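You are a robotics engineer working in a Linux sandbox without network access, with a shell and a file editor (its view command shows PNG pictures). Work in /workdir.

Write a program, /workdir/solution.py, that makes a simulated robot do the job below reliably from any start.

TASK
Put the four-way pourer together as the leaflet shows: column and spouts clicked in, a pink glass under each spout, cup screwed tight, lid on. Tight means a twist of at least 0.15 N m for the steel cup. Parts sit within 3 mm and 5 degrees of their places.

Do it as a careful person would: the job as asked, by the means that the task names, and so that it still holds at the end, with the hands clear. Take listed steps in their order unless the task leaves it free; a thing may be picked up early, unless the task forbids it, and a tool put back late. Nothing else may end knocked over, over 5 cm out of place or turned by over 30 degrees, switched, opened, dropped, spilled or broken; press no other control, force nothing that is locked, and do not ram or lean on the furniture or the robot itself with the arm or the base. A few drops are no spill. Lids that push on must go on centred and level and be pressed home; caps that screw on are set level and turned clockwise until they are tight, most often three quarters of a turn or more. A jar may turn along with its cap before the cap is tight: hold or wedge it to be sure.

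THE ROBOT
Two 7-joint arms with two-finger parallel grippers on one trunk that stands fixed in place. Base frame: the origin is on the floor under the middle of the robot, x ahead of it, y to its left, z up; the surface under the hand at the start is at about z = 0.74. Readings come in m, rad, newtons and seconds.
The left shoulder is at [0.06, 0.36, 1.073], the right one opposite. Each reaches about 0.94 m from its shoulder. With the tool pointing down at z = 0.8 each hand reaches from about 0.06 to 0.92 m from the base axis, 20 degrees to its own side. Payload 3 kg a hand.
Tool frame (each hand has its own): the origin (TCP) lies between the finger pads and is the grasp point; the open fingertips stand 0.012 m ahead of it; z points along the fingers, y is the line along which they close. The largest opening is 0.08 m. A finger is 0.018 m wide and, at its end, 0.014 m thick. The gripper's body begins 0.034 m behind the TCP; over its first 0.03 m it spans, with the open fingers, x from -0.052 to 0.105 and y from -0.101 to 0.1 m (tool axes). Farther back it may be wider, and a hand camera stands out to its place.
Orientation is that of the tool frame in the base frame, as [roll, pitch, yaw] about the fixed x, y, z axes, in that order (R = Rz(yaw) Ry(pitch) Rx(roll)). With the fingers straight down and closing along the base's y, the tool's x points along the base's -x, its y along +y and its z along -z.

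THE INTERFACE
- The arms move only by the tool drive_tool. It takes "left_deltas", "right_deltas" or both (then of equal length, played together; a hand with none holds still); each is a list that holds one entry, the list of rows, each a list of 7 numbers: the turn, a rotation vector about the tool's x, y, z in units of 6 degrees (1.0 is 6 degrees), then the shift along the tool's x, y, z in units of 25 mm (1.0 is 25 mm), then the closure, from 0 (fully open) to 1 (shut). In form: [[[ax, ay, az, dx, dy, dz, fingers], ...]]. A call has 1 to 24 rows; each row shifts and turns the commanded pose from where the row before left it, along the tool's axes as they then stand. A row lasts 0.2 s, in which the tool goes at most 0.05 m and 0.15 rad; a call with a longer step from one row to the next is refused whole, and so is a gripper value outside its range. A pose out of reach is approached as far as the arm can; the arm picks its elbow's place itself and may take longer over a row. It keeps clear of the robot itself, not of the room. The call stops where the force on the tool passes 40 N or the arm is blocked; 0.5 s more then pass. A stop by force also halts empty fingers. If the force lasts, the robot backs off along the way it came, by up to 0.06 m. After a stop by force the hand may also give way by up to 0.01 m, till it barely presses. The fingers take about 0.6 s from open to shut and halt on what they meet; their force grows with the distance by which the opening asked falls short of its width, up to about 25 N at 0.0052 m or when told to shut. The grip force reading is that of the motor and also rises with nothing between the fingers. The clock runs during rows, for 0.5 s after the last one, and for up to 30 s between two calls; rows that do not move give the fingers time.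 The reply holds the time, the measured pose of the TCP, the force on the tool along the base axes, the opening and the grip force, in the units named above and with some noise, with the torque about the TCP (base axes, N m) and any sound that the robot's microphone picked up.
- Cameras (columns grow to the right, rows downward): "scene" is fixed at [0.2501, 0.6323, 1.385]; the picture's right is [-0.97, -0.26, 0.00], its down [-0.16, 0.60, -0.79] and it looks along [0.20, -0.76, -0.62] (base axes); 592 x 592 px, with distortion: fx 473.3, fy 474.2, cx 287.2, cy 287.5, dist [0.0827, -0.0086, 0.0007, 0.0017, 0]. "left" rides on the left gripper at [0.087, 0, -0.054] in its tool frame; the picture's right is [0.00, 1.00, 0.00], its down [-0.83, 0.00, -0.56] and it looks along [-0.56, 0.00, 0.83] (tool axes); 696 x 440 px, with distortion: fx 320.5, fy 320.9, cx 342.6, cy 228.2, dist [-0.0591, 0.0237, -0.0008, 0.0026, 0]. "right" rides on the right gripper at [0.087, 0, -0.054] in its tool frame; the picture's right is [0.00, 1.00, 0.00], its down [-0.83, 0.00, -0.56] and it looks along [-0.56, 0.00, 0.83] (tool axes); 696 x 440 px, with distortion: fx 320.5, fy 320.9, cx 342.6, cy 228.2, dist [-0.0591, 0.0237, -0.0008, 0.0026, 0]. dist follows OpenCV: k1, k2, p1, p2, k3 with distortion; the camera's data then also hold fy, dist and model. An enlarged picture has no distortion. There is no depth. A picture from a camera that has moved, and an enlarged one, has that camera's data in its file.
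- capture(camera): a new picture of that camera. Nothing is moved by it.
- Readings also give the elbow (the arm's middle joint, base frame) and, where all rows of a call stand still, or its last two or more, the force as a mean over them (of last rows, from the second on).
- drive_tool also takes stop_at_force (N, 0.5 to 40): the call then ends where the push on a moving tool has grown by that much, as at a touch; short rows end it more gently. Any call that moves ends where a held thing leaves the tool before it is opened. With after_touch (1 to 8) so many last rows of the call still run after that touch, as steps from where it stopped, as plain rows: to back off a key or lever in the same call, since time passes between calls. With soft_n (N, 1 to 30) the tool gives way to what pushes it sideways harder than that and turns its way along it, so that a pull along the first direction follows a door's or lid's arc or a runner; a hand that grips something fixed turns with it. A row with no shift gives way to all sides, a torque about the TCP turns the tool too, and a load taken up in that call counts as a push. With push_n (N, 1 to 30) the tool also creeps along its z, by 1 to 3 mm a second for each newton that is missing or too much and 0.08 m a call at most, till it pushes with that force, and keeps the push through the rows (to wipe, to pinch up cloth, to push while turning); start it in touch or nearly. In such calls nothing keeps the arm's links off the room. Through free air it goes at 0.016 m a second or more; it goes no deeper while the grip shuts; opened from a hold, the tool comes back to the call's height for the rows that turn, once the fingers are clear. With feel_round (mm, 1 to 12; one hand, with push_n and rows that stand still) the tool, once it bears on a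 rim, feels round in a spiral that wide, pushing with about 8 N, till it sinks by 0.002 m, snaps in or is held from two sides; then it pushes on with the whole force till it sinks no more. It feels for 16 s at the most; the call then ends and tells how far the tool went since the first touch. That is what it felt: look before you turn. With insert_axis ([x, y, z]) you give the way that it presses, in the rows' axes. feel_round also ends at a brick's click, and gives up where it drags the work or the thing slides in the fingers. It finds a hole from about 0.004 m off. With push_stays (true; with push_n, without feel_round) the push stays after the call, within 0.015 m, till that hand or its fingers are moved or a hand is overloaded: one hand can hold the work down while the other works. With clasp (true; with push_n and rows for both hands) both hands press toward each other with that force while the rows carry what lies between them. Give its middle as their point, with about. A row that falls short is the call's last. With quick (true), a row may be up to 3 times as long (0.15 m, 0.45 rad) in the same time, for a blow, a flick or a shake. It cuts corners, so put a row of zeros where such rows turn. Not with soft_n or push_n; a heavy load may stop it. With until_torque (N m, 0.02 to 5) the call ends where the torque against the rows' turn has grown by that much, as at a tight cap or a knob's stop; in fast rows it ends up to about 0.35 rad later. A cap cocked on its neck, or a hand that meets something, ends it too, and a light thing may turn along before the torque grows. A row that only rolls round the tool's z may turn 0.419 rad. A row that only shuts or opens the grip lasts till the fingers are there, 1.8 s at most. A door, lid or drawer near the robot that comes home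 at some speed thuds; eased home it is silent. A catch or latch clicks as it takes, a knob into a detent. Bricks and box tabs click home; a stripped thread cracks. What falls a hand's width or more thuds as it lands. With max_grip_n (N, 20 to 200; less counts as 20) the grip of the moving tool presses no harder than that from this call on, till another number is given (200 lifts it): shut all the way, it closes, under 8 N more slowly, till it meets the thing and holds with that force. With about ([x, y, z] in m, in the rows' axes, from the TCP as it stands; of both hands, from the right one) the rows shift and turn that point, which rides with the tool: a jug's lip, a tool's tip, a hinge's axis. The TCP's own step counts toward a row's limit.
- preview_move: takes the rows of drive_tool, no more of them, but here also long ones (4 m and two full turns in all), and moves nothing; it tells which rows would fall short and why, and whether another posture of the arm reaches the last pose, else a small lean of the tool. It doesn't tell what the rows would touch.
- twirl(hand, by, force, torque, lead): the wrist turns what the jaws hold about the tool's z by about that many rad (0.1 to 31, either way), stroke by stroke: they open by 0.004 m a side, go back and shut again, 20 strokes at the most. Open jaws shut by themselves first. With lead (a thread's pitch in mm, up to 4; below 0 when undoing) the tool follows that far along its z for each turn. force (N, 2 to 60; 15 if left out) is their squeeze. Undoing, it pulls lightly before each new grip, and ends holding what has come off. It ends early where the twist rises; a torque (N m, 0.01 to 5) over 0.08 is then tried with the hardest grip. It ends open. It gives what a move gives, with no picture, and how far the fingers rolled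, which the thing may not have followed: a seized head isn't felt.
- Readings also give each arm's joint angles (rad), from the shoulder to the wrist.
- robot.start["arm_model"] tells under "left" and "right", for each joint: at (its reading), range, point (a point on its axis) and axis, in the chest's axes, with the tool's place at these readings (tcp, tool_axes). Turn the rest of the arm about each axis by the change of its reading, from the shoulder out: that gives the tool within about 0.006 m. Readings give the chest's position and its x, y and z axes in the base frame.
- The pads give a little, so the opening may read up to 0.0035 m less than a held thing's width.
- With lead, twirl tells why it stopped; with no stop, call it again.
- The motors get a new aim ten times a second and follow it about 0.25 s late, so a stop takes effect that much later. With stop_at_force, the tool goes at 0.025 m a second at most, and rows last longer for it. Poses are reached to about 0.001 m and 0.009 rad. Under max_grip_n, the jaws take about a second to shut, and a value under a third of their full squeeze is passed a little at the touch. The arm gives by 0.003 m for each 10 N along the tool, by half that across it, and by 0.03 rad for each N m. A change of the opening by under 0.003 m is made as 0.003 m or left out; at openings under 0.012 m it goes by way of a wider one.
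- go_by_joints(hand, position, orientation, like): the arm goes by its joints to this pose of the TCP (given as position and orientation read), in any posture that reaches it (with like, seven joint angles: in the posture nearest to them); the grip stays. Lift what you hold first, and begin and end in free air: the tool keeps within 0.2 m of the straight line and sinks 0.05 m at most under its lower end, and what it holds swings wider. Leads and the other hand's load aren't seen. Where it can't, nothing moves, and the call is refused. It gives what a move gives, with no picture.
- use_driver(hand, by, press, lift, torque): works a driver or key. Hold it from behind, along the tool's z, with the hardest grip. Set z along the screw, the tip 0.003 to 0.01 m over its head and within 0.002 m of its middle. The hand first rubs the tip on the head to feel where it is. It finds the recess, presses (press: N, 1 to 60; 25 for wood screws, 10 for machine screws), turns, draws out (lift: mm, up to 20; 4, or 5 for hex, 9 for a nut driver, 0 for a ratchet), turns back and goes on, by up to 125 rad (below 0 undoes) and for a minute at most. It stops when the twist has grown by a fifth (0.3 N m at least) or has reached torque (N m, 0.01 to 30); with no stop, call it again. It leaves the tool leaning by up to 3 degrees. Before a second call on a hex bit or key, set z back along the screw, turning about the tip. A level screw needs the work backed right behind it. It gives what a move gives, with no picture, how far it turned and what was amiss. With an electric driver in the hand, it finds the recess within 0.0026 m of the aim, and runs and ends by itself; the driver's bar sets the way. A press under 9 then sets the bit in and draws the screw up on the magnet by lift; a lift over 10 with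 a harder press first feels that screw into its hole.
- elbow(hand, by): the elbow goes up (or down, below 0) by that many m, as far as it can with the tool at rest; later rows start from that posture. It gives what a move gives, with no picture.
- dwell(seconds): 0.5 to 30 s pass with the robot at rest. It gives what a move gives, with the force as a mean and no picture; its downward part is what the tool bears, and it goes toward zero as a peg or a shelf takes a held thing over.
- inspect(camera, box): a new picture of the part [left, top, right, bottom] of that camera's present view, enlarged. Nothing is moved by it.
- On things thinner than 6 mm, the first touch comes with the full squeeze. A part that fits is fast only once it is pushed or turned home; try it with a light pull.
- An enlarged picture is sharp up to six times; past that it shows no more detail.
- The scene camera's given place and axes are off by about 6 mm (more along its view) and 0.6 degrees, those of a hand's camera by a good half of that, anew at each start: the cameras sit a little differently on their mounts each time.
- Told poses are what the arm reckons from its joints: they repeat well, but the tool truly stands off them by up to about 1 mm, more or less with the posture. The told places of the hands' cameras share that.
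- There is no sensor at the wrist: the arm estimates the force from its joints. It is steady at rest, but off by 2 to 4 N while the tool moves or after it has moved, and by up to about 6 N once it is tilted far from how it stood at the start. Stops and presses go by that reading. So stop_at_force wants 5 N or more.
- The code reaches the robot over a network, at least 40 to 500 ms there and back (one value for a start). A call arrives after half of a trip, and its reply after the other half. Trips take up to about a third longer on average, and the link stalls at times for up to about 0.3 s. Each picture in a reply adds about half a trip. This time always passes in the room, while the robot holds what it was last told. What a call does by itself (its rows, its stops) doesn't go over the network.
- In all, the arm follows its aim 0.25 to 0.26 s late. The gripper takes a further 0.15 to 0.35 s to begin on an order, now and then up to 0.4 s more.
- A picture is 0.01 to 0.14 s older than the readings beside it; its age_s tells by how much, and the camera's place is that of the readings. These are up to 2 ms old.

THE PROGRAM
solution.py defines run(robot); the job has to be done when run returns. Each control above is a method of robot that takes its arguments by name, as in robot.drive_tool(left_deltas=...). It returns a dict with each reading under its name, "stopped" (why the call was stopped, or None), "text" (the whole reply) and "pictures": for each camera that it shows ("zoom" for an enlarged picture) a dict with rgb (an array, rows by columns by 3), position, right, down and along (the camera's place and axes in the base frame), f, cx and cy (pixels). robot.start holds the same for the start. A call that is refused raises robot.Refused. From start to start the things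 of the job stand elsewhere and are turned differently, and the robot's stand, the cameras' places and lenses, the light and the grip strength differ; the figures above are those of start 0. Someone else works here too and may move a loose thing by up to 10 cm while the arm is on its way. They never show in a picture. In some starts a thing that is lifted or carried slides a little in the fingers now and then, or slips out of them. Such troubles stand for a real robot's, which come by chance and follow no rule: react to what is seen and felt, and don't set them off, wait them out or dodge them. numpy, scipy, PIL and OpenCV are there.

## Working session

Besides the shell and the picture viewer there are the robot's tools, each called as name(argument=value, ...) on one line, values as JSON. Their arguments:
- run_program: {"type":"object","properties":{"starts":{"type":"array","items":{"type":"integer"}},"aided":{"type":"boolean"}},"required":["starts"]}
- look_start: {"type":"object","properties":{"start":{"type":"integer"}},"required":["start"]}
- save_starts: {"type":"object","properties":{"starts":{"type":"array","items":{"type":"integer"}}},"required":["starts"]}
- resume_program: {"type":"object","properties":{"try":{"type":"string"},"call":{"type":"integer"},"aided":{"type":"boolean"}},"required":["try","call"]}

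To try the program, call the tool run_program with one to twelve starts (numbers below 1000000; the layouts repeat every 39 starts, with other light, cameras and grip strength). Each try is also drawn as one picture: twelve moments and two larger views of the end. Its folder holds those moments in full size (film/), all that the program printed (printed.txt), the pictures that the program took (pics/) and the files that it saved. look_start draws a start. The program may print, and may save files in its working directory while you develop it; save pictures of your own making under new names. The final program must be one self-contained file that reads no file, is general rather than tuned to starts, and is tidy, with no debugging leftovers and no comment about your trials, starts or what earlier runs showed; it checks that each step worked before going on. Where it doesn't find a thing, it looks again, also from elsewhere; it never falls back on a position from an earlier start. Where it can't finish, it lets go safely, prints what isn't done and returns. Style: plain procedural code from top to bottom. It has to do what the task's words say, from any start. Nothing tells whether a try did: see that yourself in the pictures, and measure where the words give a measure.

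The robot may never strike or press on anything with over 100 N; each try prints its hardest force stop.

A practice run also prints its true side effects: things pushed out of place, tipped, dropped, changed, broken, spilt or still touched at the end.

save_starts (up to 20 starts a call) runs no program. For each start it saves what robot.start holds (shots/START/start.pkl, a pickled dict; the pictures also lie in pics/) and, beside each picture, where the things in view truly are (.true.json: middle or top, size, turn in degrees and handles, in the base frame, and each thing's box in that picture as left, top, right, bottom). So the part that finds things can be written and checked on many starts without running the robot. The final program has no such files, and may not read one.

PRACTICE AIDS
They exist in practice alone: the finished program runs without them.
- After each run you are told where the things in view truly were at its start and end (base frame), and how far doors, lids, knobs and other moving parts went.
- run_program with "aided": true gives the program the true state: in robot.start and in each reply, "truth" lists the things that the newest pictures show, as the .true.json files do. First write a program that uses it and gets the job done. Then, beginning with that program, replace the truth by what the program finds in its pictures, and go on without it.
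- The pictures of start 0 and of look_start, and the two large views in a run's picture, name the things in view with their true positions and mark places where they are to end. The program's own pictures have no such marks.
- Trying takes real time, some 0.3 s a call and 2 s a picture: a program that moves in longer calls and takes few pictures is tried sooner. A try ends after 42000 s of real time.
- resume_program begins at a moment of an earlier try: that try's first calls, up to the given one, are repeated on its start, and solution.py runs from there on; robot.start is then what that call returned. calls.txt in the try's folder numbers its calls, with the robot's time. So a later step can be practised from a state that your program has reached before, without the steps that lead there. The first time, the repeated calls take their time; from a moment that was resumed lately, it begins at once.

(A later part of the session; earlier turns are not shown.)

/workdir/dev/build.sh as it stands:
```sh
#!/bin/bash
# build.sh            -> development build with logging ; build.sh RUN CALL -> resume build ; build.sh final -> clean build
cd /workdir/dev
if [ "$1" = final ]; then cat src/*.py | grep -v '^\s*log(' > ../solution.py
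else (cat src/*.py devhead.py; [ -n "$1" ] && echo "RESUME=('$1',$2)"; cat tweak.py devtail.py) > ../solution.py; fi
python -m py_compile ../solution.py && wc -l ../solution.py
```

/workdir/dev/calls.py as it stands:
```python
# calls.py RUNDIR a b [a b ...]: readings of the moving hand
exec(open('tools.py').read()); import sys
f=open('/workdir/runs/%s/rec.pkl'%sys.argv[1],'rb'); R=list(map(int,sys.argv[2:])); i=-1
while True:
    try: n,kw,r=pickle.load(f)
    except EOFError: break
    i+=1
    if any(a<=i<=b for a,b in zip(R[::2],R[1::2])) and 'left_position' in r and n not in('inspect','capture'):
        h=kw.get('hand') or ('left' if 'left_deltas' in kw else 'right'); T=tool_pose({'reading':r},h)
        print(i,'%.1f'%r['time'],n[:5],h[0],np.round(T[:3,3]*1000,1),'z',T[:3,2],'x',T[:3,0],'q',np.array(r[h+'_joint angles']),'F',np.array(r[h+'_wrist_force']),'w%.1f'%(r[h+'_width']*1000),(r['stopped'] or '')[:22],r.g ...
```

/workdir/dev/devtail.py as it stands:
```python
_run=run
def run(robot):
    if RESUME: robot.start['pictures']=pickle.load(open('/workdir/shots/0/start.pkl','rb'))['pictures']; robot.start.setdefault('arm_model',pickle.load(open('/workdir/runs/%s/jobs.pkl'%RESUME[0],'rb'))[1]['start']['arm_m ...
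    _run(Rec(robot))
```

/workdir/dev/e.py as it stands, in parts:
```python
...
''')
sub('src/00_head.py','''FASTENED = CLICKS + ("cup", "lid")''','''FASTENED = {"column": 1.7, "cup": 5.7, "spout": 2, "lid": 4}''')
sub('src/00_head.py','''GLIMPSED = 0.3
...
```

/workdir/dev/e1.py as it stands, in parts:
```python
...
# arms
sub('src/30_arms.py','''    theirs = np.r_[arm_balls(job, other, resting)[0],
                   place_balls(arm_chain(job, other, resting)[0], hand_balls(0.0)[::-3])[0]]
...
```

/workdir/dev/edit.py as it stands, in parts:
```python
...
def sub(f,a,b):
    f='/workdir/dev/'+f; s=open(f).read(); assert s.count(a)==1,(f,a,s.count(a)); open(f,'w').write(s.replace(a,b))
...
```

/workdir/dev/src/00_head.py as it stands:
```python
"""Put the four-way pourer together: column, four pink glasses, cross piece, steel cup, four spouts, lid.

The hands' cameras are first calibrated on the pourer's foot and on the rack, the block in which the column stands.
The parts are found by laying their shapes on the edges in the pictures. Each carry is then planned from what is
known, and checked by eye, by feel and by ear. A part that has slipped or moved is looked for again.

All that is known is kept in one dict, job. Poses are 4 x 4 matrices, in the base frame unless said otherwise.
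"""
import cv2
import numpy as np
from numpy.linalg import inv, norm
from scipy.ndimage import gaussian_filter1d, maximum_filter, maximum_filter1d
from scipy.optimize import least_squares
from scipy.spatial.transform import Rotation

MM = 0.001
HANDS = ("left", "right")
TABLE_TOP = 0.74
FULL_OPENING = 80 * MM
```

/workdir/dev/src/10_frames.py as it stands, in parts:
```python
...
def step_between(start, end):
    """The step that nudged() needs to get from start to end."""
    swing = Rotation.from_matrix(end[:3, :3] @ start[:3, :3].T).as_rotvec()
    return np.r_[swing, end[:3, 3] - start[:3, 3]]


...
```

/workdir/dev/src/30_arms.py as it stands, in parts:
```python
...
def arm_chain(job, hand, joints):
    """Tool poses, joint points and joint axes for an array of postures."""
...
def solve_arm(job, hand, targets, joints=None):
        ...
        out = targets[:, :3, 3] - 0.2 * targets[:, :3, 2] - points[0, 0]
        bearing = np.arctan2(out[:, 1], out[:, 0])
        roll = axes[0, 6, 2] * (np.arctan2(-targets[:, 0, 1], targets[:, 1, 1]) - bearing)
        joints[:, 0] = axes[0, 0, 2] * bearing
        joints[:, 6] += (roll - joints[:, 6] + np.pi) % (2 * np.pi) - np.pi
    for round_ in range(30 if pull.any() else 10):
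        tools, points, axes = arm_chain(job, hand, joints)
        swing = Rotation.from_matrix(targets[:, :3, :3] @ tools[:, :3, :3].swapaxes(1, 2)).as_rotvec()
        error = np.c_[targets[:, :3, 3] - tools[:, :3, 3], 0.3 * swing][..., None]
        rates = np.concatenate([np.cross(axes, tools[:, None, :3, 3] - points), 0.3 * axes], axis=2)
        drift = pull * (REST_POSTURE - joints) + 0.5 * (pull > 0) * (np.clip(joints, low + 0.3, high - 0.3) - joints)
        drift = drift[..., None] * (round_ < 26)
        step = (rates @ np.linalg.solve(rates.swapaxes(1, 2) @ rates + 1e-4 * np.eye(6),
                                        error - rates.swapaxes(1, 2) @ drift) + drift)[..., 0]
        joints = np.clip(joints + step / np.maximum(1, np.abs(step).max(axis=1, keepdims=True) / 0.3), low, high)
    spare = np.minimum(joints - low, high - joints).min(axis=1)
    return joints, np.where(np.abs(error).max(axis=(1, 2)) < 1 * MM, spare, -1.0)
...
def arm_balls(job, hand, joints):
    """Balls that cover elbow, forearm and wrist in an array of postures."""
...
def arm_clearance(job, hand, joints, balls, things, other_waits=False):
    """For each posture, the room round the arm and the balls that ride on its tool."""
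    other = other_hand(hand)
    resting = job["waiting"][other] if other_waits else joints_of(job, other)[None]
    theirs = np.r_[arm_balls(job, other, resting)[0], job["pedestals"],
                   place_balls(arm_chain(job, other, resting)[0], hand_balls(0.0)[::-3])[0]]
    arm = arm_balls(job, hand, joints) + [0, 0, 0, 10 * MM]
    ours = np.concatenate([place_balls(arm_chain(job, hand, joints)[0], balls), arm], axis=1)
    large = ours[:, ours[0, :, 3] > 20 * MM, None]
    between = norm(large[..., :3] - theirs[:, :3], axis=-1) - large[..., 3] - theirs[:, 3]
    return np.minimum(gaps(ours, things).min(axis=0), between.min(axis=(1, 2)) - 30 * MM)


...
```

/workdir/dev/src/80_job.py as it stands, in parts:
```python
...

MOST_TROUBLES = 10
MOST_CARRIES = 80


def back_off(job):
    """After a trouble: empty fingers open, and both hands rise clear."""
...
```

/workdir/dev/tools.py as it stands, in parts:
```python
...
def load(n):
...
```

```bash
cd /workdir/dev && export OMP_NUM_THREADS=1 && python - <<'E'
import sys; sys.path.insert(0,'/workdir/dev')
from edit import *
sub('src/10_frames.py','''    swing = Rotation.from_matrix(end[:3, :3] @ start[:3, :3].T).as_rotvec()
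    return np.r_[swing, end''','''    twist = Rotation.from_matrix(end[:3, :3] @ start[:3, :3].T).as_rotvec()
    return np.r_[twist, end''')
sub('src/30_arms.py','''        swing = Rotation''','''        twist = Rotation''')
sub('src/30_arms.py','''0.3 * swing]''','''0.3 * twist]''')
sub('src/30_arms.py','''    resting = job["waiting"]''','''    parked = job["waiting"]''')
sub('src/30_arms.py','''arm_balls(job, other, resting)''','''arm_balls(job, other, parked)''')
sub('src/30_arms.py','''arm_chain(job, other, resting)''','''arm_chain(job, other, parked)''')
sub('src/80_job.py','''
MOST_TROUBLES = 10
MOST_CARRIES = 80

''','')
sub('src/00_head.py','''FULL_OPENING = 80 * MM
''','''FULL_OPENING = 80 * MM
MOST_TROUBLES = 10
MOST_CARRIES = 80
''')
E
./build.sh final; python lint.py; head -8 src/80_job.py
(python t20.py 11 "range(0,39,2)" > /tmp/a.txt 2>&1 &  python t20.py 11 "range(1,39,2)" > /tmp/b.txt 2>&1; wait); sort -n /tmp/a.txt /tmp/b.txt | cut -c1-150
```

```text
1631 ../solution.py
UNDEFINED retire trouble
UNDEFINED run trouble
unused {'run'}
blank 0


# ---------------------------------------------------------------- the job

def back_off(job):
    """After a trouble: empty fingers open, and both hands rise clear."""
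    job["upset"] = False
    for hand in HANDS:
0 17s 341 21 spR>ta26R spR>ta30R spR>ta29R 
1 17s 322 20 cuR>ta14 spL>ra14 spL>ra14 
2 14s 305 19 spL>ta29R 
3 19s 342 21  
4 17s 322 20  
5 16s 326 20 spR>ta30R spL>ra14 
6 14s 294 18 spR>ta30R spR>ra19 
7 18s 318 20 spL>ra14 spL>ta28R 
8 19s 326 20 spR>ta31R spR>ra23 
9 16s 322 20 spL>ta29R 
10 14s 308 19  
11 19s 338 21 cuR>ta14 spR>ta28R spR>ra14 
12 17s 324 20 spR>ta28R 
13 13s 312 19 spL>ta30R spL>ta28R 
14 14s 307 19 spR>ta27R 
15 16s 315 20 spR>ra14 
16 18s 322 20  
17 16s 320 20 spR>ta28R 
18 15s 307 19  
19 17s 321 20 spR>ta27R 
20 16s 322 20 spL>ra16 spR>ta32R spL>ta31R 
21 16s 321 20 spR>ta29R 
22 14s 305 19  
23 18s 322 20 spR>ta27R spR>ra19 spL>ra14 spL>ta28R 
24 15s 308 19 spL>ta25R spL>ra18 
25 21s 355 22 spL>ta25R cuR>ta10 spR>ta28R 
26 17s 329 20 spL>ta26R spL>ta25R spR>ta26R spR>ra17 
27 20s 357 22 spR>ta28R spL>ta30R cuR>ta13 spR>ta29R 
28 16s 299 19 spR>ra16 
29 17s 321 20 cuR>ta11 spR>ta29R 
30 16s 309 19 spR>ra16 spR>ta29R spR>ta28 spL>ra14 
31 17s 335 21 spR>ta27R spR>ta27R 
32 15s 326 20 spL>ta32R spL>ra14 
33 20s 339 21 cuL>ta17 spR>ta27R spL>ta28R spR>ta30R spR>ra19 
34 15s 328 20 spR>ra14 spR>ta28R spR>ta29R 
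35 20s 344 21 cuR>ta10 
36 18s 340 21 spR>ta30R 
37 18s 321 20 spR>ta27R spR>ra14 
38 19s 327 20 spR>ta30R 
```

```bash
cd /workdir/dev && ./build.sh
```

```text
1720 ../solution.py
```

run_program(starts=[40,42,55,56,57,58,59,60,77,49], aided=true)

```text
start 40: the program ran to its end; ended at 1060 s after 583 calls; force stops 0; side effects: none; picture: runs/032_start40/film.png
truly, at the start (base frame, m): pourer foot middle [0.628, -0.13, 0.761], turned -106.0 degrees; red cross piece middle [0.793, 0.116, 0.746], turned -90.0 degrees; pink shot glass middle [0.622, -0.361, 0.772], turned 80.0 degrees; pink shot glass middle [0.831, -0.093, 0.772], turned 127.0 degrees; pink shot glass middle [0.726, -0.463, 0.772], turned 94.0 degrees; pink shot glass middle [0.706, -0.336, 0.772], turned -51.0 degrees; red lid middle [0.587, -0.508, 0.754], turned 16.0 degrees; square column middle [0.643, 0.136, 0.801], turned -90.0 degrees; spout middle [0.695, 0.189, 0.749], turned 68.0 degrees; spout middle [0.777, -0.011, 0.749], turned -12.0 degrees; spout middle [0.603, 0.282, 0.749], turned 81.0 degrees; spout middle [0.803, 0.256, 0.749], turned -17.0 degrees; steel cup middle [0.862, -0.34, 0.768], turned 178.0 degrees; pourer leaflet middle [1.004, -0.008, 0.873], turned -95.0 degrees
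truly, at the end (base frame, m): pourer foot middle [0.627, -0.131, 0.761], turned -106.0 degrees; red cross piece middle [0.627, -0.131, 0.856], turned -107.0 degrees; pink shot glass middle [0.684, -0.147, 0.786], turned -161.0 degrees; pink shot glass middle [0.612, -0.187, 0.786], turned 155.0 degrees; pink shot glass middle [0.644, -0.074, 0.786], turned -77.0 degrees; pink shot glass middle [0.571, -0.114, 0.786], turned 23.0 degrees; red lid middle [0.628, -0.131, 0.938], turned 145.0 degrees; square column middle [0.627, -0.131, 0.818], turned -106.0 degrees; spout middle [0.57, -0.114, 0.861], turned 87.0 degrees; spout middle [0.644, -0.073, 0.861], turned 15.0 degrees; spout middle [0.61, -0.188, 0.861], turned -119.0 degrees; spout middle [0.685, -0.148, 0.861], turned 135.0 degrees; steel cup middle [0.627, -0.131, 0.897], turned -81.0 degrees
Trouble: the spout isn't where it was
Trouble: the left arm was stopped: stopped (right hand): the held thing left the tool; the commanded pose is now the measured one
Trouble: the glass slipped out of the fingers
The pourer is complete.

start 42: the program ran to its end; ended at 949 s after 517 calls; force stops 0; side effects: none; picture: runs/032_start42/film.png
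truly, at the start (base frame, m): pourer foot middle [0.51, -0.154, 0.761], turned -93.0 degrees; red cross piece middle [0.59, 0.215, 0.746], turned 129.0 degrees; pink shot glass middle [0.556, -0.297, 0.772], turned -150.0 degrees; pink shot glass middle [0.391, -0.429, 0.772], turned -21.0 degrees; pink shot glass middle [0.38, -0.33, 0.772], turned 26.0 degrees; pink shot glass middle [0.346, -0.037, 0.772], turned -3.0 degrees; red lid middle [0.334, -0.169, 0.754], turned -174.0 degrees; square column middle [0.443, 0.136, 0.801], turned -90.0 degrees; spout middle [0.569, -0.009, 0.749], turned 106.0 degrees; spout middle [0.453, -0.017, 0.749], turned -121.0 degrees; spout middle [0.65, -0.004, 0.749], turned 155.0 degrees; spout middle [0.336, 0.256, 0.749], turned 90.0 degrees; steel cup middle [0.647, -0.322, 0.768], turned -148.0 degrees
truly, at the end (base frame, m): pourer foot middle [0.507, -0.153, 0.761], turned -91.0 degrees; red cross piece middle [0.507, -0.152, 0.856], turned -1.0 degrees; pink shot glass middle [0.447, -0.151, 0.786], turned -84.0 degrees; pink shot glass middle [0.507, -0.211, 0.786], turned -90.0 degrees; pink shot glass middle [0.567, -0.154, 0.786], turned 2.0 degrees; pink shot glass middle [0.51, -0.093, 0.786], turned 107.0 degrees; red lid middle [0.508, -0.152, 0.938], turned -150.0 degrees; square column middle [0.507, -0.153, 0.818], turned 179.0 degrees; spout middle [0.506, -0.212, 0.861], turned 8.0 degrees; spout middle [0.447, -0.151, 0.861], turned 167.0 degrees; spout middle [0.567, -0.153, 0.861], turned -61.0 degrees; spout middle [0.508, -0.092, 0.861], turned 75.0 degrees; steel cup middle [0.507, -0.153, 0.897], turned -138.0 degrees
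The pourer is complete.

start 55: the program ran to its end; ended at 999 s after 500 calls; force stops 0; side effects: none; picture: runs/032_start55/film.png
truly, at the start (base frame, m): pourer foot middle [0.616, -0.106, 0.761], turned -4.0 degrees; red cross piece middle [0.702, 0.16, 0.746], turned -178.0 degrees; pink shot glass middle [0.61, -0.483, 0.772], turned 126.0 degrees; pink shot glass middle [0.491, -0.443, 0.772], turned -40.0 degrees; pink shot glass middle [0.451, -0.185, 0.772], turned -11.0 degrees; pink shot glass middle [0.547, -0.27, 0.772], turned 13.0 degrees; red lid middle [0.616, -0.387, 0.754], turned -104.0 degrees; square column middle [0.493, 0.136, 0.801], turned -90.0 degrees; spout middle [0.657, 0.031, 0.749], turned -151.0 degrees; spout middle [0.374, 0.015, 0.749], turned -140.0 degrees; spout middle [0.458, -0.021, 0.749], turned -147.0 degrees; spout middle [0.405, 0.301, 0.749], turned 134.0 degrees; steel cup middle [0.661, -0.277, 0.768], turned -46.0 degrees; pourer leaflet middle [0.91, -0.042, 0.873], turned -87.0 degrees
truly, at the end (base frame, m): pourer foot middle [0.616, -0.106, 0.761], turned -4.0 degrees; red cross piece middle [0.616, -0.105, 0.856], turned -94.0 degrees; pink shot glass middle [0.676, -0.109, 0.786], turned -125.0 degrees; pink shot glass middle [0.612, -0.164, 0.786], turned -90.0 degrees; pink shot glass middle [0.557, -0.102, 0.786], turned 163.0 degrees; pink shot glass middle [0.621, -0.045, 0.786], turned 31.0 degrees; red lid middle [0.616, -0.105, 0.938], turned -85.0 degrees; square column middle [0.616, -0.106, 0.818], turned 176.0 degrees; spout middle [0.676, -0.109, 0.861], turned 96.0 degrees; spout middle [0.612, -0.165, 0.861], turned -83.0 degrees; spout middle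 [0.62, -0.045, 0.861], turned -82.0 degrees; spout middle [0.556, -0.101, 0.861], turned -109.0 degrees; steel cup middle [0.616, -0.106, 0.897], turned -173.0 degrees
Trouble: the glass isn't where it was
The pourer is complete.

start 56: the program ran to its end; ended at 1007 s after 507 calls; force stops 0; side effects: none; picture: runs/032_start56/film.png
truly, at the start (base frame, m): pourer foot middle [0.573, -0.197, 0.761], turned -94.0 degrees; red cross piece middle [0.646, 0.058, 0.746], turned -79.0 degrees; pink shot glass middle [0.43, -0.103, 0.772], turned 132.0 degrees; pink shot glass middle [0.665, -0.345, 0.772], turned 43.0 degrees; pink shot glass middle [0.562, -0.356, 0.772], turned 126.0 degrees; pink shot glass middle [0.553, -0.457, 0.772], turned -71.0 degrees; red lid middle [0.436, -0.517, 0.754], turned -90.0 degrees; square column middle [0.493, 0.086, 0.801], turned -90.0 degrees; spout middle [0.361, 0.125, 0.749], turned -158.0 degrees; spout middle [0.398, -0.019, 0.749], turned 155.0 degrees; spout middle [0.629, -0.062, 0.749], turned 87.0 degrees; steel cup middle [0.414, -0.388, 0.768], turned 144.0 degrees; pourer leaflet middle [0.89, 0.003, 0.873], turned -82.0 degrees
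truly, at the end (base frame, m): pourer foot middle [0.573, -0.197, 0.761], turned -94.0 degrees; red cross piece middle [0.573, -0.197, 0.856], turned 176.0 degrees; pink shot glass middle [0.577, -0.139, 0.786], turned -165.0 degrees; pink shot glass middle [0.57, -0.255, 0.786], turned -7.0 degrees; pink shot glass middle [0.513, -0.192, 0.786], turned 9.0 degrees; pink shot glass middle [0.633, -0.202, 0.786], turned -141.0 degrees; red lid middle [0.573, -0.197, 0.938], turned -23.0 degrees; square column middle [0.573, -0.197, 0.818], turned 176.0 degrees; spout middle [0.633, -0.201, 0.861], turned -85.0 degrees; spout middle [0.578, -0.137, 0.861], turned 157.0 degrees; spout middle [0.569, -0.257, 0.861], turned -103.0 degrees; spout middle [0.514, -0.192, 0.861], turned 36.0 degrees; steel cup middle [0.573, -0.197, 0.897], turned -83.0 degrees
The pourer is complete.

start 57: the program ran to its end; ended at 936 s after 498 calls; force stops 0; side effects: none; picture: runs/032_start57/film.png
truly, at the start (base frame, m): pourer foot middle [0.555, -0.147, 0.761], turned -90.0 degrees; red cross piece middle [0.663, 0.148, 0.746], turned -3.0 degrees; pink shot glass middle [0.585, -0.371, 0.772], turned -60.0 degrees; pink shot glass middle [0.553, -0.502, 0.772], turned -67.0 degrees; pink shot glass middle [0.393, -0.237, 0.772], turned 137.0 degrees; pink shot glass middle [0.425, -0.348, 0.772], turned 4.0 degrees; red lid middle [0.415, -0.477, 0.754], turned -13.0 degrees; square column middle [0.493, 0.136, 0.801], turned -90.0 degrees; spout middle [0.465, -0.008, 0.749], turned 154.0 degrees; spout middle [0.388, -0.004, 0.749], turned 87.0 degrees; spout middle [0.555, 0.219, 0.749], turned 152.0 degrees; spout middle [0.588, -0.012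, 0.749], turned -164.0 degrees; steel cup middle [0.698, -0.372, 0.768], turned 156.0 degrees; pourer leaflet middle [0.88, -0.035, 0.873], turned -86.0 degrees
truly, at the end (base frame, m): pourer foot middle [0.555, -0.147, 0.761], turned -90.0 degrees; red cross piece middle [0.555, -0.147, 0.856], turned 1.0 degrees; pink shot glass middle [0.556, -0.206, 0.786], turned -83.0 degrees; pink shot glass middle [0.496, -0.148, 0.786], turned 22.0 degrees; pink shot glass middle [0.554, -0.086, 0.786], turned -159.0 degrees; pink shot glass middle [0.615, -0.147, 0.786], turned 27.0 degrees; red lid middle [0.555, -0.147, 0.938], turned 84.0 degrees; square column middle [0.555, -0.147, 0.818], turned -179.0 degrees; spout middle [0.554, -0.087, 0.861], turned 48.0 degrees; spout middle [0.615, -0.146, 0.861], turned 150.0 degrees; spout middle [0.556, -0.207, 0.861], turned -98.0 degrees; spout middle [0.495, -0.147, 0.861], turned -13.0 degrees; steel cup middle [0.555, -0.147, 0.897], turned -33.0 degrees
The pourer is complete.

start 58: the program ran to its end; ended at 912 s after 507 calls; force stops 0; side effects: none; picture: runs/032_start58/film.png
truly, at the start (base frame, m): pourer foot middle [0.341, -0.066, 0.761], turned -95.0 degrees; red cross piece middle [0.539, 0.141, 0.746], turned -83.0 degrees; pink shot glass middle [0.505, -0.063, 0.772], turned 92.0 degrees; pink shot glass middle [0.417, -0.27, 0.772], turned 152.0 degrees; pink shot glass middle [0.239, -0.29, 0.772], turned 120.0 degrees; pink shot glass middle [0.347, -0.387, 0.772], turned -120.0 degrees; red lid middle [0.49, -0.357, 0.754], turned 33.0 degrees; square column middle [0.393, 0.186, 0.801], turned -90.0 degrees; spout middle [0.411, 0.307, 0.749], turned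 145.0 degrees; spout middle [0.469, 0.293, 0.749], turned 106.0 degrees; spout middle [0.278, 0.281, 0.749], turned 127.0 degrees; spout middle [0.277, 0.336, 0.749], turned 129.0 degrees; steel cup middle [0.518, -0.215, 0.768], turned 2.0 degrees; pourer leaflet middle [0.76, 0.076, 0.873], turned -88.0 degrees; shot glass middle [0.753, -0.378, 0.772], turned 164.0 degrees; shot glass middle [0.753, -0.44, 0.772], turned -159.0 degrees
truly, at the end (base frame, m): pourer foot middle [0.341, -0.065, 0.761], turned -95.0 degrees; red cross piece middle [0.341, -0.065, 0.856], turned 174.0 degrees; pink shot glass middle [0.335, -0.125, 0.786], turned 65.0 degrees; pink shot glass middle [0.401, -0.07, 0.786], turned 123.0 degrees; pink shot glass middle [0.28, -0.061, 0.786], turned -111.0 degrees; pink shot glass middle [0.346, -0.006, 0.786], turned -59.0 degrees; red lid middle [0.341, -0.065, 0.938], turned 74.0 degrees; square column middle [0.341, -0.065, 0.818], turned -95.0 degrees; spout middle [0.347, -0.005, 0.861], turned -59.0 degrees; spout middle [0.282, -0.059, 0.861], turned -104.0 degrees; spout middle [0.335, -0.125, 0.861], turned -126.0 degrees; spout middle [0.401, -0.071, 0.861], turned 170.0 degrees; steel cup middle [0.341, -0.065, 0.897], turned -84.0 degrees
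Trouble: not found: glass
The pourer is complete.

start 59: the program ran to its end; ended at 869 s after 531 calls; force stops 0; side effects: none; picture: runs/032_start59/film.png
truly, at the start (base frame, m): pourer foot middle [0.427, -0.112, 0.761], turned -86.0 degrees; red cross piece middle [0.593, 0.166, 0.746], turned -90.0 degrees; pink shot glass middle [0.339, -0.264, 0.772], turned 87.0 degrees; pink shot glass middle [0.371, -0.364, 0.772], turned -165.0 degrees; pink shot glass middle [0.602, -0.029, 0.772], turned -49.0 degrees; pink shot glass middle [0.544, -0.264, 0.772], turned -124.0 degrees; red lid middle [0.5, -0.379, 0.754], turned 54.0 degrees; square column middle [0.443, 0.186, 0.801], turned -90.0 degrees; spout middle [0.495, 0.028, 0.749], turned -105.0 degrees; spout middle [0.57, 0.059, 0.749], turned 91.0 degrees; spout middle [0.344, 0.17, 0.749], turned 6.0 degrees; spout middle [0.483, 0.243, 0.749], turned 178.0 degrees; steel cup middle [0.68, -0.393, 0.768], turned -9.0 degrees; pourer leaflet middle [0.809, 0.108, 0.873], turned -82.0 degrees
truly, at the end (base frame, m): pourer foot middle [0.427, -0.111, 0.761], turned -86.0 degrees; red cross piece middle [0.427, -0.111, 0.856], turned 94.0 degrees; pink shot glass middle [0.43, -0.171, 0.786], turned -22.0 degrees; pink shot glass middle [0.487, -0.107, 0.786], turned -139.0 degrees; pink shot glass middle [0.368, -0.115, 0.786], turned 180.0 degrees; pink shot glass middle [0.423, -0.051, 0.786], turned -9.0 degrees; red lid middle [0.427, -0.111, 0.938], turned 81.0 degrees; square column middle [0.427, -0.111, 0.818], turned -176.0 degrees; spout middle [0.487, -0.107, 0.861], turned 147.0 degrees; spout middle [0.423, -0.052, 0.861], turned 103.0 degrees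; spout middle [0.367, -0.115, 0.861], turned 103.0 degrees; spout middle [0.431, -0.171, 0.861], turned 175.0 degrees; steel cup middle [0.427, -0.111, 0.897], turned 166.0 degrees
The pourer is complete.

start 60: the program ran to its end; ended at 1262 s after 567 calls; force stops 0; side effects: none; picture: runs/032_start60/film.png
truly, at the start (base frame, m): pourer foot middle [0.459, -0.137, 0.761], turned 91.0 degrees; red cross piece middle [0.636, 0.133, 0.746], turned 21.0 degrees; pink shot glass middle [0.479, -0.282, 0.772], turned 105.0 degrees; pink shot glass middle [0.504, -0.362, 0.772], turned 83.0 degrees; pink shot glass middle [0.403, -0.52, 0.772], turned 99.0 degrees; pink shot glass middle [0.608, -0.05, 0.772], turned 69.0 degrees; red lid middle [0.384, -0.364, 0.754], turned -156.0 degrees; square column middle [0.443, 0.136, 0.801], turned -90.0 degrees; spout middle [0.511, 0.272, 0.749], turned 30.0 degrees; spout middle [0.394, 0.244, 0.749], turned 112.0 degrees; spout middle [0.322, -0.073, 0.749], turned 132.0 degrees; spout middle [0.69, -0.028, 0.749], turned 113.0 degrees; steel cup middle [0.65, -0.306, 0.768], turned -150.0 degrees; pourer leaflet middle [0.853, 0.043, 0.873], turned -88.0 degrees
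truly, at the end (base frame, m): pourer foot middle [0.458, -0.137, 0.761], turned 90.0 degrees; red cross piece middle [0.459, -0.137, 0.856], turned 1.0 degrees; pink shot glass middle [0.46, -0.197, 0.786], turned 60.0 degrees; pink shot glass middle [0.399, -0.138, 0.786], turned -29.0 degrees; pink shot glass middle [0.457, -0.079, 0.786], turned 122.0 degrees; pink shot glass middle [0.519, -0.137, 0.786], turned 70.0 degrees; red lid middle [0.459, -0.137, 0.938], turned -175.0 degrees; square column middle [0.458, -0.137, 0.818], turned -179.0 degrees; spout middle [0.46, -0.197, 0.861], turned -77.0 degrees; spout middle [0.399, -0.138, 0.861], turned -30.0 degrees; spout middle [0.519, -0.136, 0.861], turned 150.0 degrees; spout middle [0.458, -0.077, 0.861], turned -136.0 degrees; steel cup middle [0.458, -0.137, 0.897], turned -99.0 degrees
Trouble: the spout isn't where it was
Trouble: the spout has something in the hand's way
The pourer is complete.

start 77: the program ran to its end; ended at 876 s after 514 calls; force stops 0; side effects: none; picture: runs/032_start77/film.png
truly, at the start (base frame, m): pourer foot middle [0.618, -0.042, 0.761], turned 167.0 degrees; red cross piece middle [0.635, 0.168, 0.746], turned -88.0 degrees; pink shot glass middle [0.565, -0.355, 0.772], turned -77.0 degrees; pink shot glass middle [0.547, -0.263, 0.772], turned 167.0 degrees; pink shot glass middle [0.467, -0.159, 0.772], turned -86.0 degrees; pink shot glass middle [0.438, -0.371, 0.772], turned 143.0 degrees; red lid middle [0.701, -0.233, 0.754], turned -102.0 degrees; square column middle [0.493, 0.186, 0.801], turned -90.0 degrees; spout middle [0.601, 0.311, 0.749], turned 23.0 degrees; spout middle [0.533, 0.192, 0.749], turned -9.0 degrees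; spout middle [0.428, 0.117, 0.765], turned -158.0 degrees; spout middle [0.422, 0.322, 0.749], turned 134.0 degrees; steel cup middle [0.66, -0.405, 0.768], turned -93.0 degrees; pourer leaflet middle [0.862, 0.053, 0.873], turned -84.0 degrees
truly, at the end (base frame, m): pourer foot middle [0.618, -0.041, 0.761], turned 166.0 degrees; red cross piece middle [0.618, -0.041, 0.856], turned -13.0 degrees; pink shot glass middle [0.677, -0.055, 0.786], turned -70.0 degrees; pink shot glass middle [0.603, -0.099, 0.786], turned 62.0 degrees; pink shot glass middle [0.632, 0.016, 0.786], turned -77.0 degrees; pink shot glass middle [0.56, -0.028, 0.786], turned 78.0 degrees; red lid middle [0.618, -0.041, 0.938], turned -90.0 degrees; square column middle [0.618, -0.041, 0.818], turned -103.0 degrees; spout middle [0.604, -0.099, 0.861], turned -45.0 degrees; spout middle [0.631, 0.018, 0.861], turned 24.0 degrees; spout middle [0.559, -0.027, 0.861], turned 100.0 degrees; spout middle [0.676, -0.055, 0.861], turned -22.0 degrees; steel cup middle [0.618, -0.041, 0.897], turned 152.0 degrees
Trouble: the glass slipped out of the fingers
The pourer is complete.

start 49: the program ran to its end; ended at 1068 s after 604 calls; force stops 0; side effects: pourer spout2 on the floor; picture: runs/032_start49/film.png
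truly, at the start (base frame, m): pourer foot middle [0.469, -0.156, 0.761], turned 0.0 degrees; red cross piece middle [0.591, 0.075, 0.746], turned -75.0 degrees; pink shot glass middle [0.416, -0.346, 0.772], turned -148.0 degrees; pink shot glass middle [0.596, -0.406, 0.772], turned 19.0 degrees; pink shot glass middle [0.711, -0.33, 0.772], turned 131.0 degrees; pink shot glass middle [0.403, -0.425, 0.772], turned -69.0 degrees; red lid middle [0.503, -0.391, 0.754], turned 170.0 degrees; square column middle [0.443, 0.136, 0.801], turned -90.0 degrees; spout middle [0.323, 0.164, 0.749], turned 179.0 degrees; spout middle [0.377, -0.008, 0.749], turned -165.0 degrees; spout middle [0.323, -0.206, 0.749], turned -111.0 degrees; spout middle [0.429, -0.004, 0.749], turned 124.0 degrees; steel cup middle [0.64, -0.11, 0.768], turned -69.0 degrees; pourer leaflet middle [0.837, 0.023, 0.873], turned -84.0 degrees
truly, at the end (base frame, m): pourer foot middle [0.469, -0.156, 0.761], turned 0.0 degrees; red cross piece middle [0.591, 0.075, 0.746], turned -75.0 degrees; pink shot glass middle [0.416, -0.346, 0.772], turned -148.0 degrees; pink shot glass middle [0.596, -0.406, 0.772], turned 19.0 degrees; pink shot glass middle [0.711, -0.33, 0.772], turned 131.0 degrees; pink shot glass middle [0.403, -0.425, 0.772], turned -69.0 degrees; red lid middle [0.503, -0.391, 0.754], turned 170.0 degrees; square column middle [0.469, -0.156, 0.818], turned -180.0 degrees; spout middle [0.323, 0.164, 0.749], turned 179.0 degrees; spout middle [0.745, -0.099, 0.749], turned -170.0 degrees; spout middle [0.378, 0.159, 0.765], turned 10.0 degrees; steel cup middle [0.682, -0.042, 0.775], turned -158.0 degrees
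Trouble: the spout slipped out of the fingers
Trouble: the spout isn't where it was
Trouble: not found: spout
Trouble: not found: spout
Trouble: the spout isn't where it was
Trouble: not found: spout
Trouble: not found: spout
Trouble: not found: spout
Trouble: not found: spout
Trouble: the spout isn't where it was
Trouble: not found: spout
Not done: the glass and all after it.
```

```bash
cd /workdir/dev && export OMP_NUM_THREADS=1; ./L 032_start49 'PICK|PUT|lifted|TROUBLE|left the tool|inhand|examine spout' 190 | head -48
```

```text
== 032_start49
[61 102] examine spout [0.32 0.17 0.75] [-0. 0. -4.12 -2.47 -0.92 0.] [0.72 0.71 0.71 0.4 0.4] ERR [-0.6 0. -0.1] tilt 91/91 
[63 104] examine spout [0.42 -0.01 0.75] [-0. 0. -1.17 0.04 -1.33 0.] [0.58 0.58 0.58 0.39 0.39] ERR [-0.4 -1.4 -0.1] tilt 91/91 
[65 106] examine spout [0.38 -0.02 0.75] [0. 0. 88.72 -29.98 22.35 0.] [0.75 0.75 0.43 0.42 0.41] ERR [-0.5 -0. -0.1] tilt 91/91 
[67 109] examine spout [0.67 -0.09 0.75] [-0. -0. -174.6 51.69 9.79 0.] [0.35 0.28 0.27 0.27 0.23] ERR [245.2 -82. -0.1] tilt 91/91 
[70 116] examine spout [0.33 -0.21 0.75] [0. -0. 90.41 -37.28 -9.88 0.] [0.61 0.61 0.42 0.41 0.4] ERR [-0.6 0.1 -0.1] tilt 91/91 
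[70 116] PICK column right 3.553 lean 0 tilt 0 0.024 [0.44 0.14 0.8] to foot
[79 128] lifted 0.024 27.0
[79 128] PUT column foot tilt 0 [0.47 -0.16 0.76]
[85 133] inhand [0.12 -0.06 -0.11 0.29 -0.26 0.42] 0.68 ERR [-0.1 -0.5 0.2] tilt 0/0
[93 149] PICK spout left 14.673 lean 45 tilt 46 0.018 [0.42 -0.01 0.75] to rack
[98 156] examine spout [0.42 -0.01 0.75] [-0. 0. 1.05 -0.56 0.59 0.] [0.66 0.66 0.66 0.39 0.39] ERR [-0.8 -1.1 -0.1] tilt 91/91 
[103 163] lifted 0.016 27.0
[103 163] PUT spout rack tilt 45 [0.38 0.16 0.75]
[109 171] inhand [-0.01 -0.56 0.01 0.98 -0.03 1.53] 0.558 ERR [-0.1 -0. 0.2] tilt 0/0
[114 178] examine spout [0.38 0.16 0.77] [0. 0. -0.17 1.18 -0.28 0.] [0.66] ERR [1.4 -0.4 0.5] tilt 0/0 
[114 178] PICK spout right 12.695 lean 60 tilt 31 0.018 [0.33 -0.21 0.75] to rack
[120 191] examine spout [0.33 -0.21 0.75] [-0. -0. 0.11 0.92 -0.35 0.] [0.64 0.64 0.64 0.51 0.51] ERR [0.3 -0.2 -0.1] tilt 91/91 
[125 199] lifted 0.016 26.6
[125 199] PUT spout rack tilt 60 [0.38 0.07 0.75]
[130 208] inhand [-0.02 1.35 -0.04 -1.32 -0.08 2.41] 0.815 ERR [-0.9 0.3 -1.4] tilt 1/0
[135 215] examine spout [0.38 0.07 0.77] [0. 0. 0.17 0.92 -0.55 0.] [0.85] ERR [-0.3 0.1 0.5] tilt 0/0 
[135 215] PICK cup right 4.78 lean 20 tilt 53 0.056 [0.64 -0.1 0.77] to table
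[145 232] lifted 0.056 26.7
[145 232] PUT cup table tilt 20 [0.68 -0.04 0.74]
[149 236] inhand [-0.17 0.04 0.14 -0.05 -0.12 -0.12] 0.582 ERR [1.2 0.6 0.1] tilt 0/1
[154 242] PICK spout left 19.574 lean 90 tilt 1 0.018 [0.38 -0.02 0.75] to table
[160 257] examine spout [0.38 -0.02 0.75] [-0. -0. 0.25 -0.16 0.7 0.] [0.64 0.64 0.51 0.51 0.51] ERR [-0.6 0.7 -0.1] tilt 91/91 
[165 265] lifted 0.016 27.7
[165 265] PUT spout table tilt 1 [0.65 0.2 0.75]
[168 268] > go_by_joints stopped: the held thing left the tool
[168 268] TROUBLE the spout slipped out of the fingers
[193 301] examine spout [0.38 0.07 0.77] [0. 0. 0.13 6.7 3.24 0.] [0.16] 
[218 339] examine spout [0.86 -0.31 0.75] [-0. -0. 9.53 -15.73 -16.06 0.] [0.18 0.17 0.15 0.15 0.15] 
[226 354] PICK spout right 12.182 lean 60 tilt 31 0.018 [0.49 -0.16 0.77] to rack
[230 365] examine spout [0.49 -0.16 0.77] [-0. -0. 79.84 18.97 -14.81 0.] [0.31 0.3 0.27 0.26 0.22] 
[230 365] TROUBLE the spout isn't where it was
[250 398] examine spout [0.89 -0.19 0.75] [-0. -0. 12.69 -13.62 9.64 0.] [0.15 0.14 0.12 0.12 0.11] 
[250 398] examine spout [0.93 -0.19 0.75] [0. 0. 0. 0. 0. 0.] [0. 0. 0. 0. 0.] 
[250 398] examine spout [0.96 -0.19 0.75] [0. 0. 0. 0. 0. 0.] [0. 0. 0. 0. 0.] 
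[250 398] examine spout [0.96 -0.19 0.75] [0. 0. 0. 0. 0. 0.] [0.] 
[253 405] examine spout [0.86 -0.3 0.75] [-0. 0. 0.12 -10.39 4.71 0.] [0.13] 
[265 426] TROUBLE not found: spout
[289 475] examine spout [0.71 -0.03 0.75] [0. -0. 6.88 -6.37 6.86 0.] [0.07 0.06 0.06 0.05 0.05] 
[303 504] examine spout [0.49 -0.16 0.77] [-0. 0. 0.07 0.94 -0.78 0.] [0.27] 
[314 523] TROUBLE not found: spout
[355 594] examine spout [0.49 -0.16 0.77] [0. -0. 0.12 1.47 -0.4 0.] [0.25] 
[358 597] examine spout [0.56 -0.23 0.77] [0. 0. -0.19 -6.91 -4.16 0.] [0.2] 
```

```bash
cd /workdir/dev && ./L 032_start58 'search glass 0|pink|TROUBLE' 190 | head; grep -B7 -A1 "something in the hand" ../runs/032_start60/log.txt | sed -E 's/ +/ /g' | cut -c1-190
```

```text
== 032_start58
[58 93] search glass 0 [137, 128, 124, 119, 109, 116, 110, 110, 113, 110, 108, 112, 107, 105, 102, 69, 46, 34, 40, 34, 41, 44, 44, 28, 42]
[58 93] pink [45.46 44.16 42.6 9.16 7.32 5.02 4.48 4.2 4.03 4. 3.9 3.46 3.38 2.77 1.97]
[71 113] search glass 0 [30, 27, 25, 25, 25, 23, 25, 22, 24, 23, 25, 18, 17, 25, 20, 24, 17, 17]
[71 113] pink []
[71 113] search glass 0 [24, 27, 22, 22, 20, 19, 19, 20, 21, 19, 18, 19]
[71 113] pink []
[71 113] TROUBLE not found: glass
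[85 138] search glass 0 [123, 121, 117, 127, 117, 114, 113, 108, 107, 104, 76, 92, 50, 32, 49, 37, 30, 42, 29, 42, 40]
[85 138] pink [55.9 6.23 5.82 5.17 3.49 2.91 2.76 1.96 1.93 1.91 0.33 -0.01]
[234 496] > drive_tool stopped in row 15 (left hand): the force on the tool changed by as much as was asked; the commanded pose now lies on the row's line, as far along as the tool got
[234 496] down [ 0.13 -0.02 0.08 -0.33 0.62 -0.26] [1.3, 0.7, 2.7]
[237 500] examine spout [0.38 0.21 0.77] [ 0. 0. 0.38 -0.03 0.62 0. ] [0.86] ERR [-0.3 1.1 0.1] tilt 0/0 
[237 500] --- cpu 43
[237 500] PICK spout left 25.476 lean 60 tilt 31 0.018 [0.4 0.25 0.75] to rack
[242 513] examine spout [0.4 0.25 0.75] [-0. -0. 0.78 -0.42 -0.55 0. ] [0.61 0.61 0.6 0.5 0.5 ] ERR [-0.3 -0.3 0. ] tilt 91/91 
[245 520] > drive_tool stopped in row 1 (left hand): the force on the tool changed by as much as was asked; the commanded pose now lies on the row's line, as far along as the tool got
[245 520] TROUBLE the spout has something in the hand's way
[245 520] --- cpu 45
```

```bash
cd /workdir/dev && export OMP_NUM_THREADS=1; python calls.py 032_start49 156 171 | cut -c1-170; cat tr.py | head -12; python tr.py 032_start49 spout 130 232 | cut -c1-200 | head -40
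```

```text
156 248.5 go_by r [ 310.  -379.5 1149.9] z [ 0.  0. -1.] x [-1.  0. -0.] q [-0.05 -1.02 -0.02  2.68 -0.02  1.48 -0.06] F [ 0.2  0.5 -0.7] w67.9   
157 250.0 drive l [ 260.6  620.2 1000. ] z [-0. -0. -1.] x [-0.71 -0.71  0.  ] q [-0.53 -0.65 -0.41  2.83 -0.3   0.94  0.11] F [ 0.1 -1.5 -1. ] w80.1   
158 255.8 go_by l [378.1 -18.6 896.6] z [-0.01  0.02 -1.  ] x [ 0.11 -0.99 -0.02] q [ 0.17  0.18  0.69  2.4  -0.2   0.63 -3.58] F [ 1.  -0.5 -0.1] w80.1   
159 256.9 drive l [377.6 -17.7 815.5] z [ 0.    0.02 -1.  ] x [ 0.12 -0.99 -0.02] q [ 0.28  0.4   0.53  2.38 -0.48  0.47 -3.37] F [ 1.4 -2.   2.4] w80.1   
161 259.3 drive l [378.  -17.2 815.6] z [ 0.    0.02 -1.  ] x [ 0.12 -0.99 -0.02] q [ 0.28  0.4   0.53  2.38 -0.48  0.47 -3.38] F [ 1.5 -2.   1.9] w29.7   
162 260.2 go_by l [377.6 -17.5 785.6] z [ 0.    0.02 -1.  ] x [ 0.12 -0.99 -0.02] q [ 0.34  0.48  0.47  2.36 -0.57  0.42 -3.31] F [ 1.5 -0.2  0.3] w29.7   
163 261.9 drive l [378.  -17.6 757.1] z [-0.01  0.02 -1.  ] x [ 0.12 -0.99 -0.02] q [ 0.38  0.56  0.41  2.33 -0.63  0.38 -3.26] F [ 1.5 -0.5  0.7] w29.7   
164 263.1 drive l [378.1 -17.6 757.1] z [-0.01  0.02 -1.  ] x [ 0.12 -0.99 -0.02] q [ 0.38  0.56  0.41  2.33 -0.63  0.38 -3.26] F [ 1.6 -0.5  0.8] w16.4   
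165 264.6 drive l [377.7 -17.  806.8] z [-0.01  0.02 -1.  ] x [ 0.12 -0.99 -0.02] q [ 0.27  0.43  0.53  2.38 -0.52  0.46 -3.35] F [ 1.1 -0.7  0.5] w16.4   
166 265.4 go_by r [ 309.9 -379.9 1149.8] z [ 0.  0. -1.] x [-1.  0. -0.] q [-0.05 -1.02 -0.02  2.68 -0.02  1.48 -0.06] F [ 1.5 -0.7  1.9] w67.9   
167 266.4 drive l [378.2 -17.1 846.4] z [-0.01  0.02 -1.  ] x [ 0.12 -0.99 -0.02] q [ 0.19  0.32  0.64  2.4  -0.4   0.53 -3.43] F [ 0.5  0.2 -0.3] w16.4   
168 268.0 go_by l [409.8  -3.1 846.3] z [-0.01  0.01 -1.  ] x [ 0.47 -0.88 -0.01] q [ 0.2   0.33  0.57  2.37 -0.36  0.53 -3.17] F [1.1 0.9 1. ] w0.0 stopped (left hand): 
169 269.2 drive l [409.   -3.5 846.2] z [-0.01  0.01 -1.  ] x [ 0.47 -0.88 -0.01] q [ 0.2   0.34  0.57  2.37 -0.35  0.53 -3.17] F [0.9 0.5 1.1] w11.9  thud, thud 
170 272.1 drive l [408.6  -2.8 905.8] z [-0.01  0.01 -1.  ] x [ 0.47 -0.88 -0.01] q [ 0.12  0.17  0.68  2.37 -0.18  0.65 -3.29] F [ 0.8  0.7 -1.1] w11.9   
171 273.1 drive r [ 309.9 -379.9 1149.9] z [ 0.  0. -1.] x [-1.  0. -0.] q [-0.05 -1.02 -0.02  2.68 -0.02  1.48 -0.06] F [ 1.8 -0.5  1.4] w80.1   
# tr.py RUNDIR [name filter] : truth changes over the calls
import sys,pickle,numpy as np
f=open('/workdir/runs/%s/rec.pkl'%sys.argv[1],'rb'); seen=[]; n=-1; a,b=(int(sys.argv[3]),int(sys.argv[4])) if len(sys.argv)>3 else (0,9999)
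while True:
    try: name,kw,r=pickle.load(f)
    except EOFError: break
    n+=1
    for t in r.get('truth') or []:
        if sys.argv[2] in t['name'] and not any(s['name']==t['name'] and np.linalg.norm(np.array(s['centre'])-t['centre'])<.003 for s in seen):
            seen.append(t)
            if a<=n<=b: print(n,t['name'],t['centre'],t['tilt'])
131 spout [0.379, 0.067, 0.79] 2
132 spout [0.379, 0.067, 0.768] 1
133 spout [0.379, 0.067, 0.765] 0
165 spout [0.377, -0.007, 0.799] 91
167 spout [0.377, -0.007, 0.838] 91
168 spout [0.508, -0.111, 0.772] 89
168 spout [0.282, -0.154, 0.778] 151
169 spout [0.745, -0.099, 0.749] 91
169 spout [-0.014, -0.262, 0.02] 167
```

```bash
cd /workdir/dev && export OMP_NUM_THREADS=1; python calls.py 032_start60 240 247 | cut -c1-170;  grep -A30 "something in the hand" ../runs/032_start60/log.txt | grep -E 'PICK' | sed -E 's/ +/ /g' | cut -c1-190
```

```text
240 511.4 go_by l [409.4 252.2 936.2] z [-0.45 -0.25 -0.86] x [ 0.75  0.41 -0.51] q [ 0.1  -0.08  0.05  2.52  0.35  1.17 -2.7 ] F [-0.9  1.   1.9] w79.8   
241 513.1 drive l [409.6 252.8 815.9] z [-0.45 -0.25 -0.86] x [ 0.75  0.41 -0.52] q [ 0.1   0.23  0.07  2.53  0.42  0.86 -2.81] F [1.5 0.5 2.4] w79.8   
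243 516.9 drive l [409.7 252.8 816.1] z [-0.45 -0.25 -0.86] x [ 0.75  0.42 -0.51] q [ 0.1   0.23  0.07  2.53  0.42  0.86 -2.81] F [0.8 1.1 1.2] w30.4   
244 518.2 go_by l [408.8 252.3 786.5] z [-0.45 -0.25 -0.86] x [ 0.75  0.42 -0.51] q [ 0.1   0.32  0.08  2.52  0.45  0.79 -2.84] F [0.  1.  1.8] w30.4   
245 520.3 drive l [409.6 252.9 772.5] z [-0.44 -0.26 -0.86] x [ 0.74  0.42 -0.52] q [ 0.09  0.36  0.09  2.51  0.47  0.76 -2.86] F [0.3 2.  2.8] w30.2 stopped in row 1 (le
246 521.7 drive l [407.3 256.6 773. ] z [-0.45 -0.26 -0.86] x [ 0.74  0.43 -0.52] q [ 0.09  0.36  0.08  2.51  0.45  0.76 -2.85] F [-3.7 14.4  3.9] w39.9   
247 525.1 drive l [408.5 253.3 832. ] z [-0.45 -0.26 -0.86] x [ 0.74  0.43 -0.52] q [ 0.09  0.18  0.08  2.54  0.41  0.9  -2.78] F [-0.1  1.7  0.5] w42.2   
[268 570] PICK spout left 20.007 lean 45 tilt 46 0.018 [0.4 0.25 0.75] to rack
[291 613] PICK spout left 14.731 lean 45 tilt 46 0.018 [0.52 0.27 0.75] to rack
```

```bash
cd /workdir/dev && export OMP_NUM_THREADS=1; python - <<'E'
import pickle
f=open('/workdir/runs/032_start49/rec.pkl','rb'); C=[]
while True:
    try: C.append(pickle.load(f))
    except EOFError: break
for i in (135,150,160,164,165,166,167,168,169,170,175):
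    r=C[i][2]; print(i,r.get('time'),[(t['centre'],t['tilt']) for t in r.get('truth') or [] if t['name']=='spout'])
print(C[168][2]['text'][:200].replace('\n',' | ')); print(C[168][2].get('heard'),C[169][2].get('heard'),C[170][2].get('heard')); print(C[168][1])
E
ls ../runs/032_start49/film | head -20
```

```text
135 None [([0.323, 0.164, 0.749], 91), ([0.377, -0.008, 0.749], 91), ([0.379, 0.067, 0.765], 0), ([0.378, 0.159, 0.765], 0)]
150 237.2 [([0.323, 0.164, 0.749], 91), ([0.377, -0.008, 0.749], 91), ([0.379, 0.067, 0.765], 0), ([0.378, 0.159, 0.765], 0)]
160 None [([0.323, 0.164, 0.749], 91), ([0.377, -0.008, 0.749], 91), ([0.379, 0.067, 0.765], 0), ([0.378, 0.159, 0.765], 0)]
164 263.1 [([0.323, 0.164, 0.749], 91), ([0.377, -0.008, 0.749], 91), ([0.379, 0.067, 0.765], 0), ([0.378, 0.159, 0.765], 0)]
165 264.6 [([0.323, 0.164, 0.749], 91), ([0.377, -0.007, 0.799], 91), ([0.379, 0.067, 0.765], 0), ([0.378, 0.159, 0.765], 0)]
166 265.4 [([0.323, 0.164, 0.749], 91), ([0.377, -0.007, 0.798], 91), ([0.379, 0.067, 0.765], 0), ([0.378, 0.159, 0.765], 0)]
167 266.4 [([0.323, 0.164, 0.749], 91), ([0.377, -0.007, 0.838], 91), ([0.379, 0.067, 0.765], 0), ([0.378, 0.159, 0.765], 0)]
168 268.0 [([0.323, 0.164, 0.749], 91), ([0.508, -0.111, 0.772], 89), ([0.282, -0.154, 0.778], 151), ([0.378, 0.159, 0.765], 0)]
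169 269.2 [([0.323, 0.164, 0.749], 91), ([0.745, -0.099, 0.749], 91), ([-0.014, -0.262, 0.02], 167), ([0.378, 0.159, 0.765], 0)]
170 272.1 []
175 None []
time: 268.0 | left_position: [0.4098, -0.0031, 0.8463] | left_orientation: [3.138, 0.012, -1.084] | left_wrist_force: [1.1, 0.9, 1.0] | left_moment: [-0.13, 0.07, 0.02] | left_width: 0.0 | left_gripper_force: 20.
None thud, thud None
{'hand': 'left', 'position': [0.6359791458502234, 0.22648262608259065, 0.8381010952025101], 'orientation': [3.138, 0.017000000000000126, 2.0966130635089693], 'like': [0.11004914950925458, 0.47731137836946186, 0.11507031243448307, 2.0750474997032193, -0.07775397740489574, 0.5793102024301523, -0.7684958126400611]}
00_0s.png
01_35s.png
02_75s.png
03_116s.png
04_163s.png
05_230s.png
06_363s.png
07_510s.png
08_669s.png
09_784s.png
10_918s.png
11_1068s.png
```

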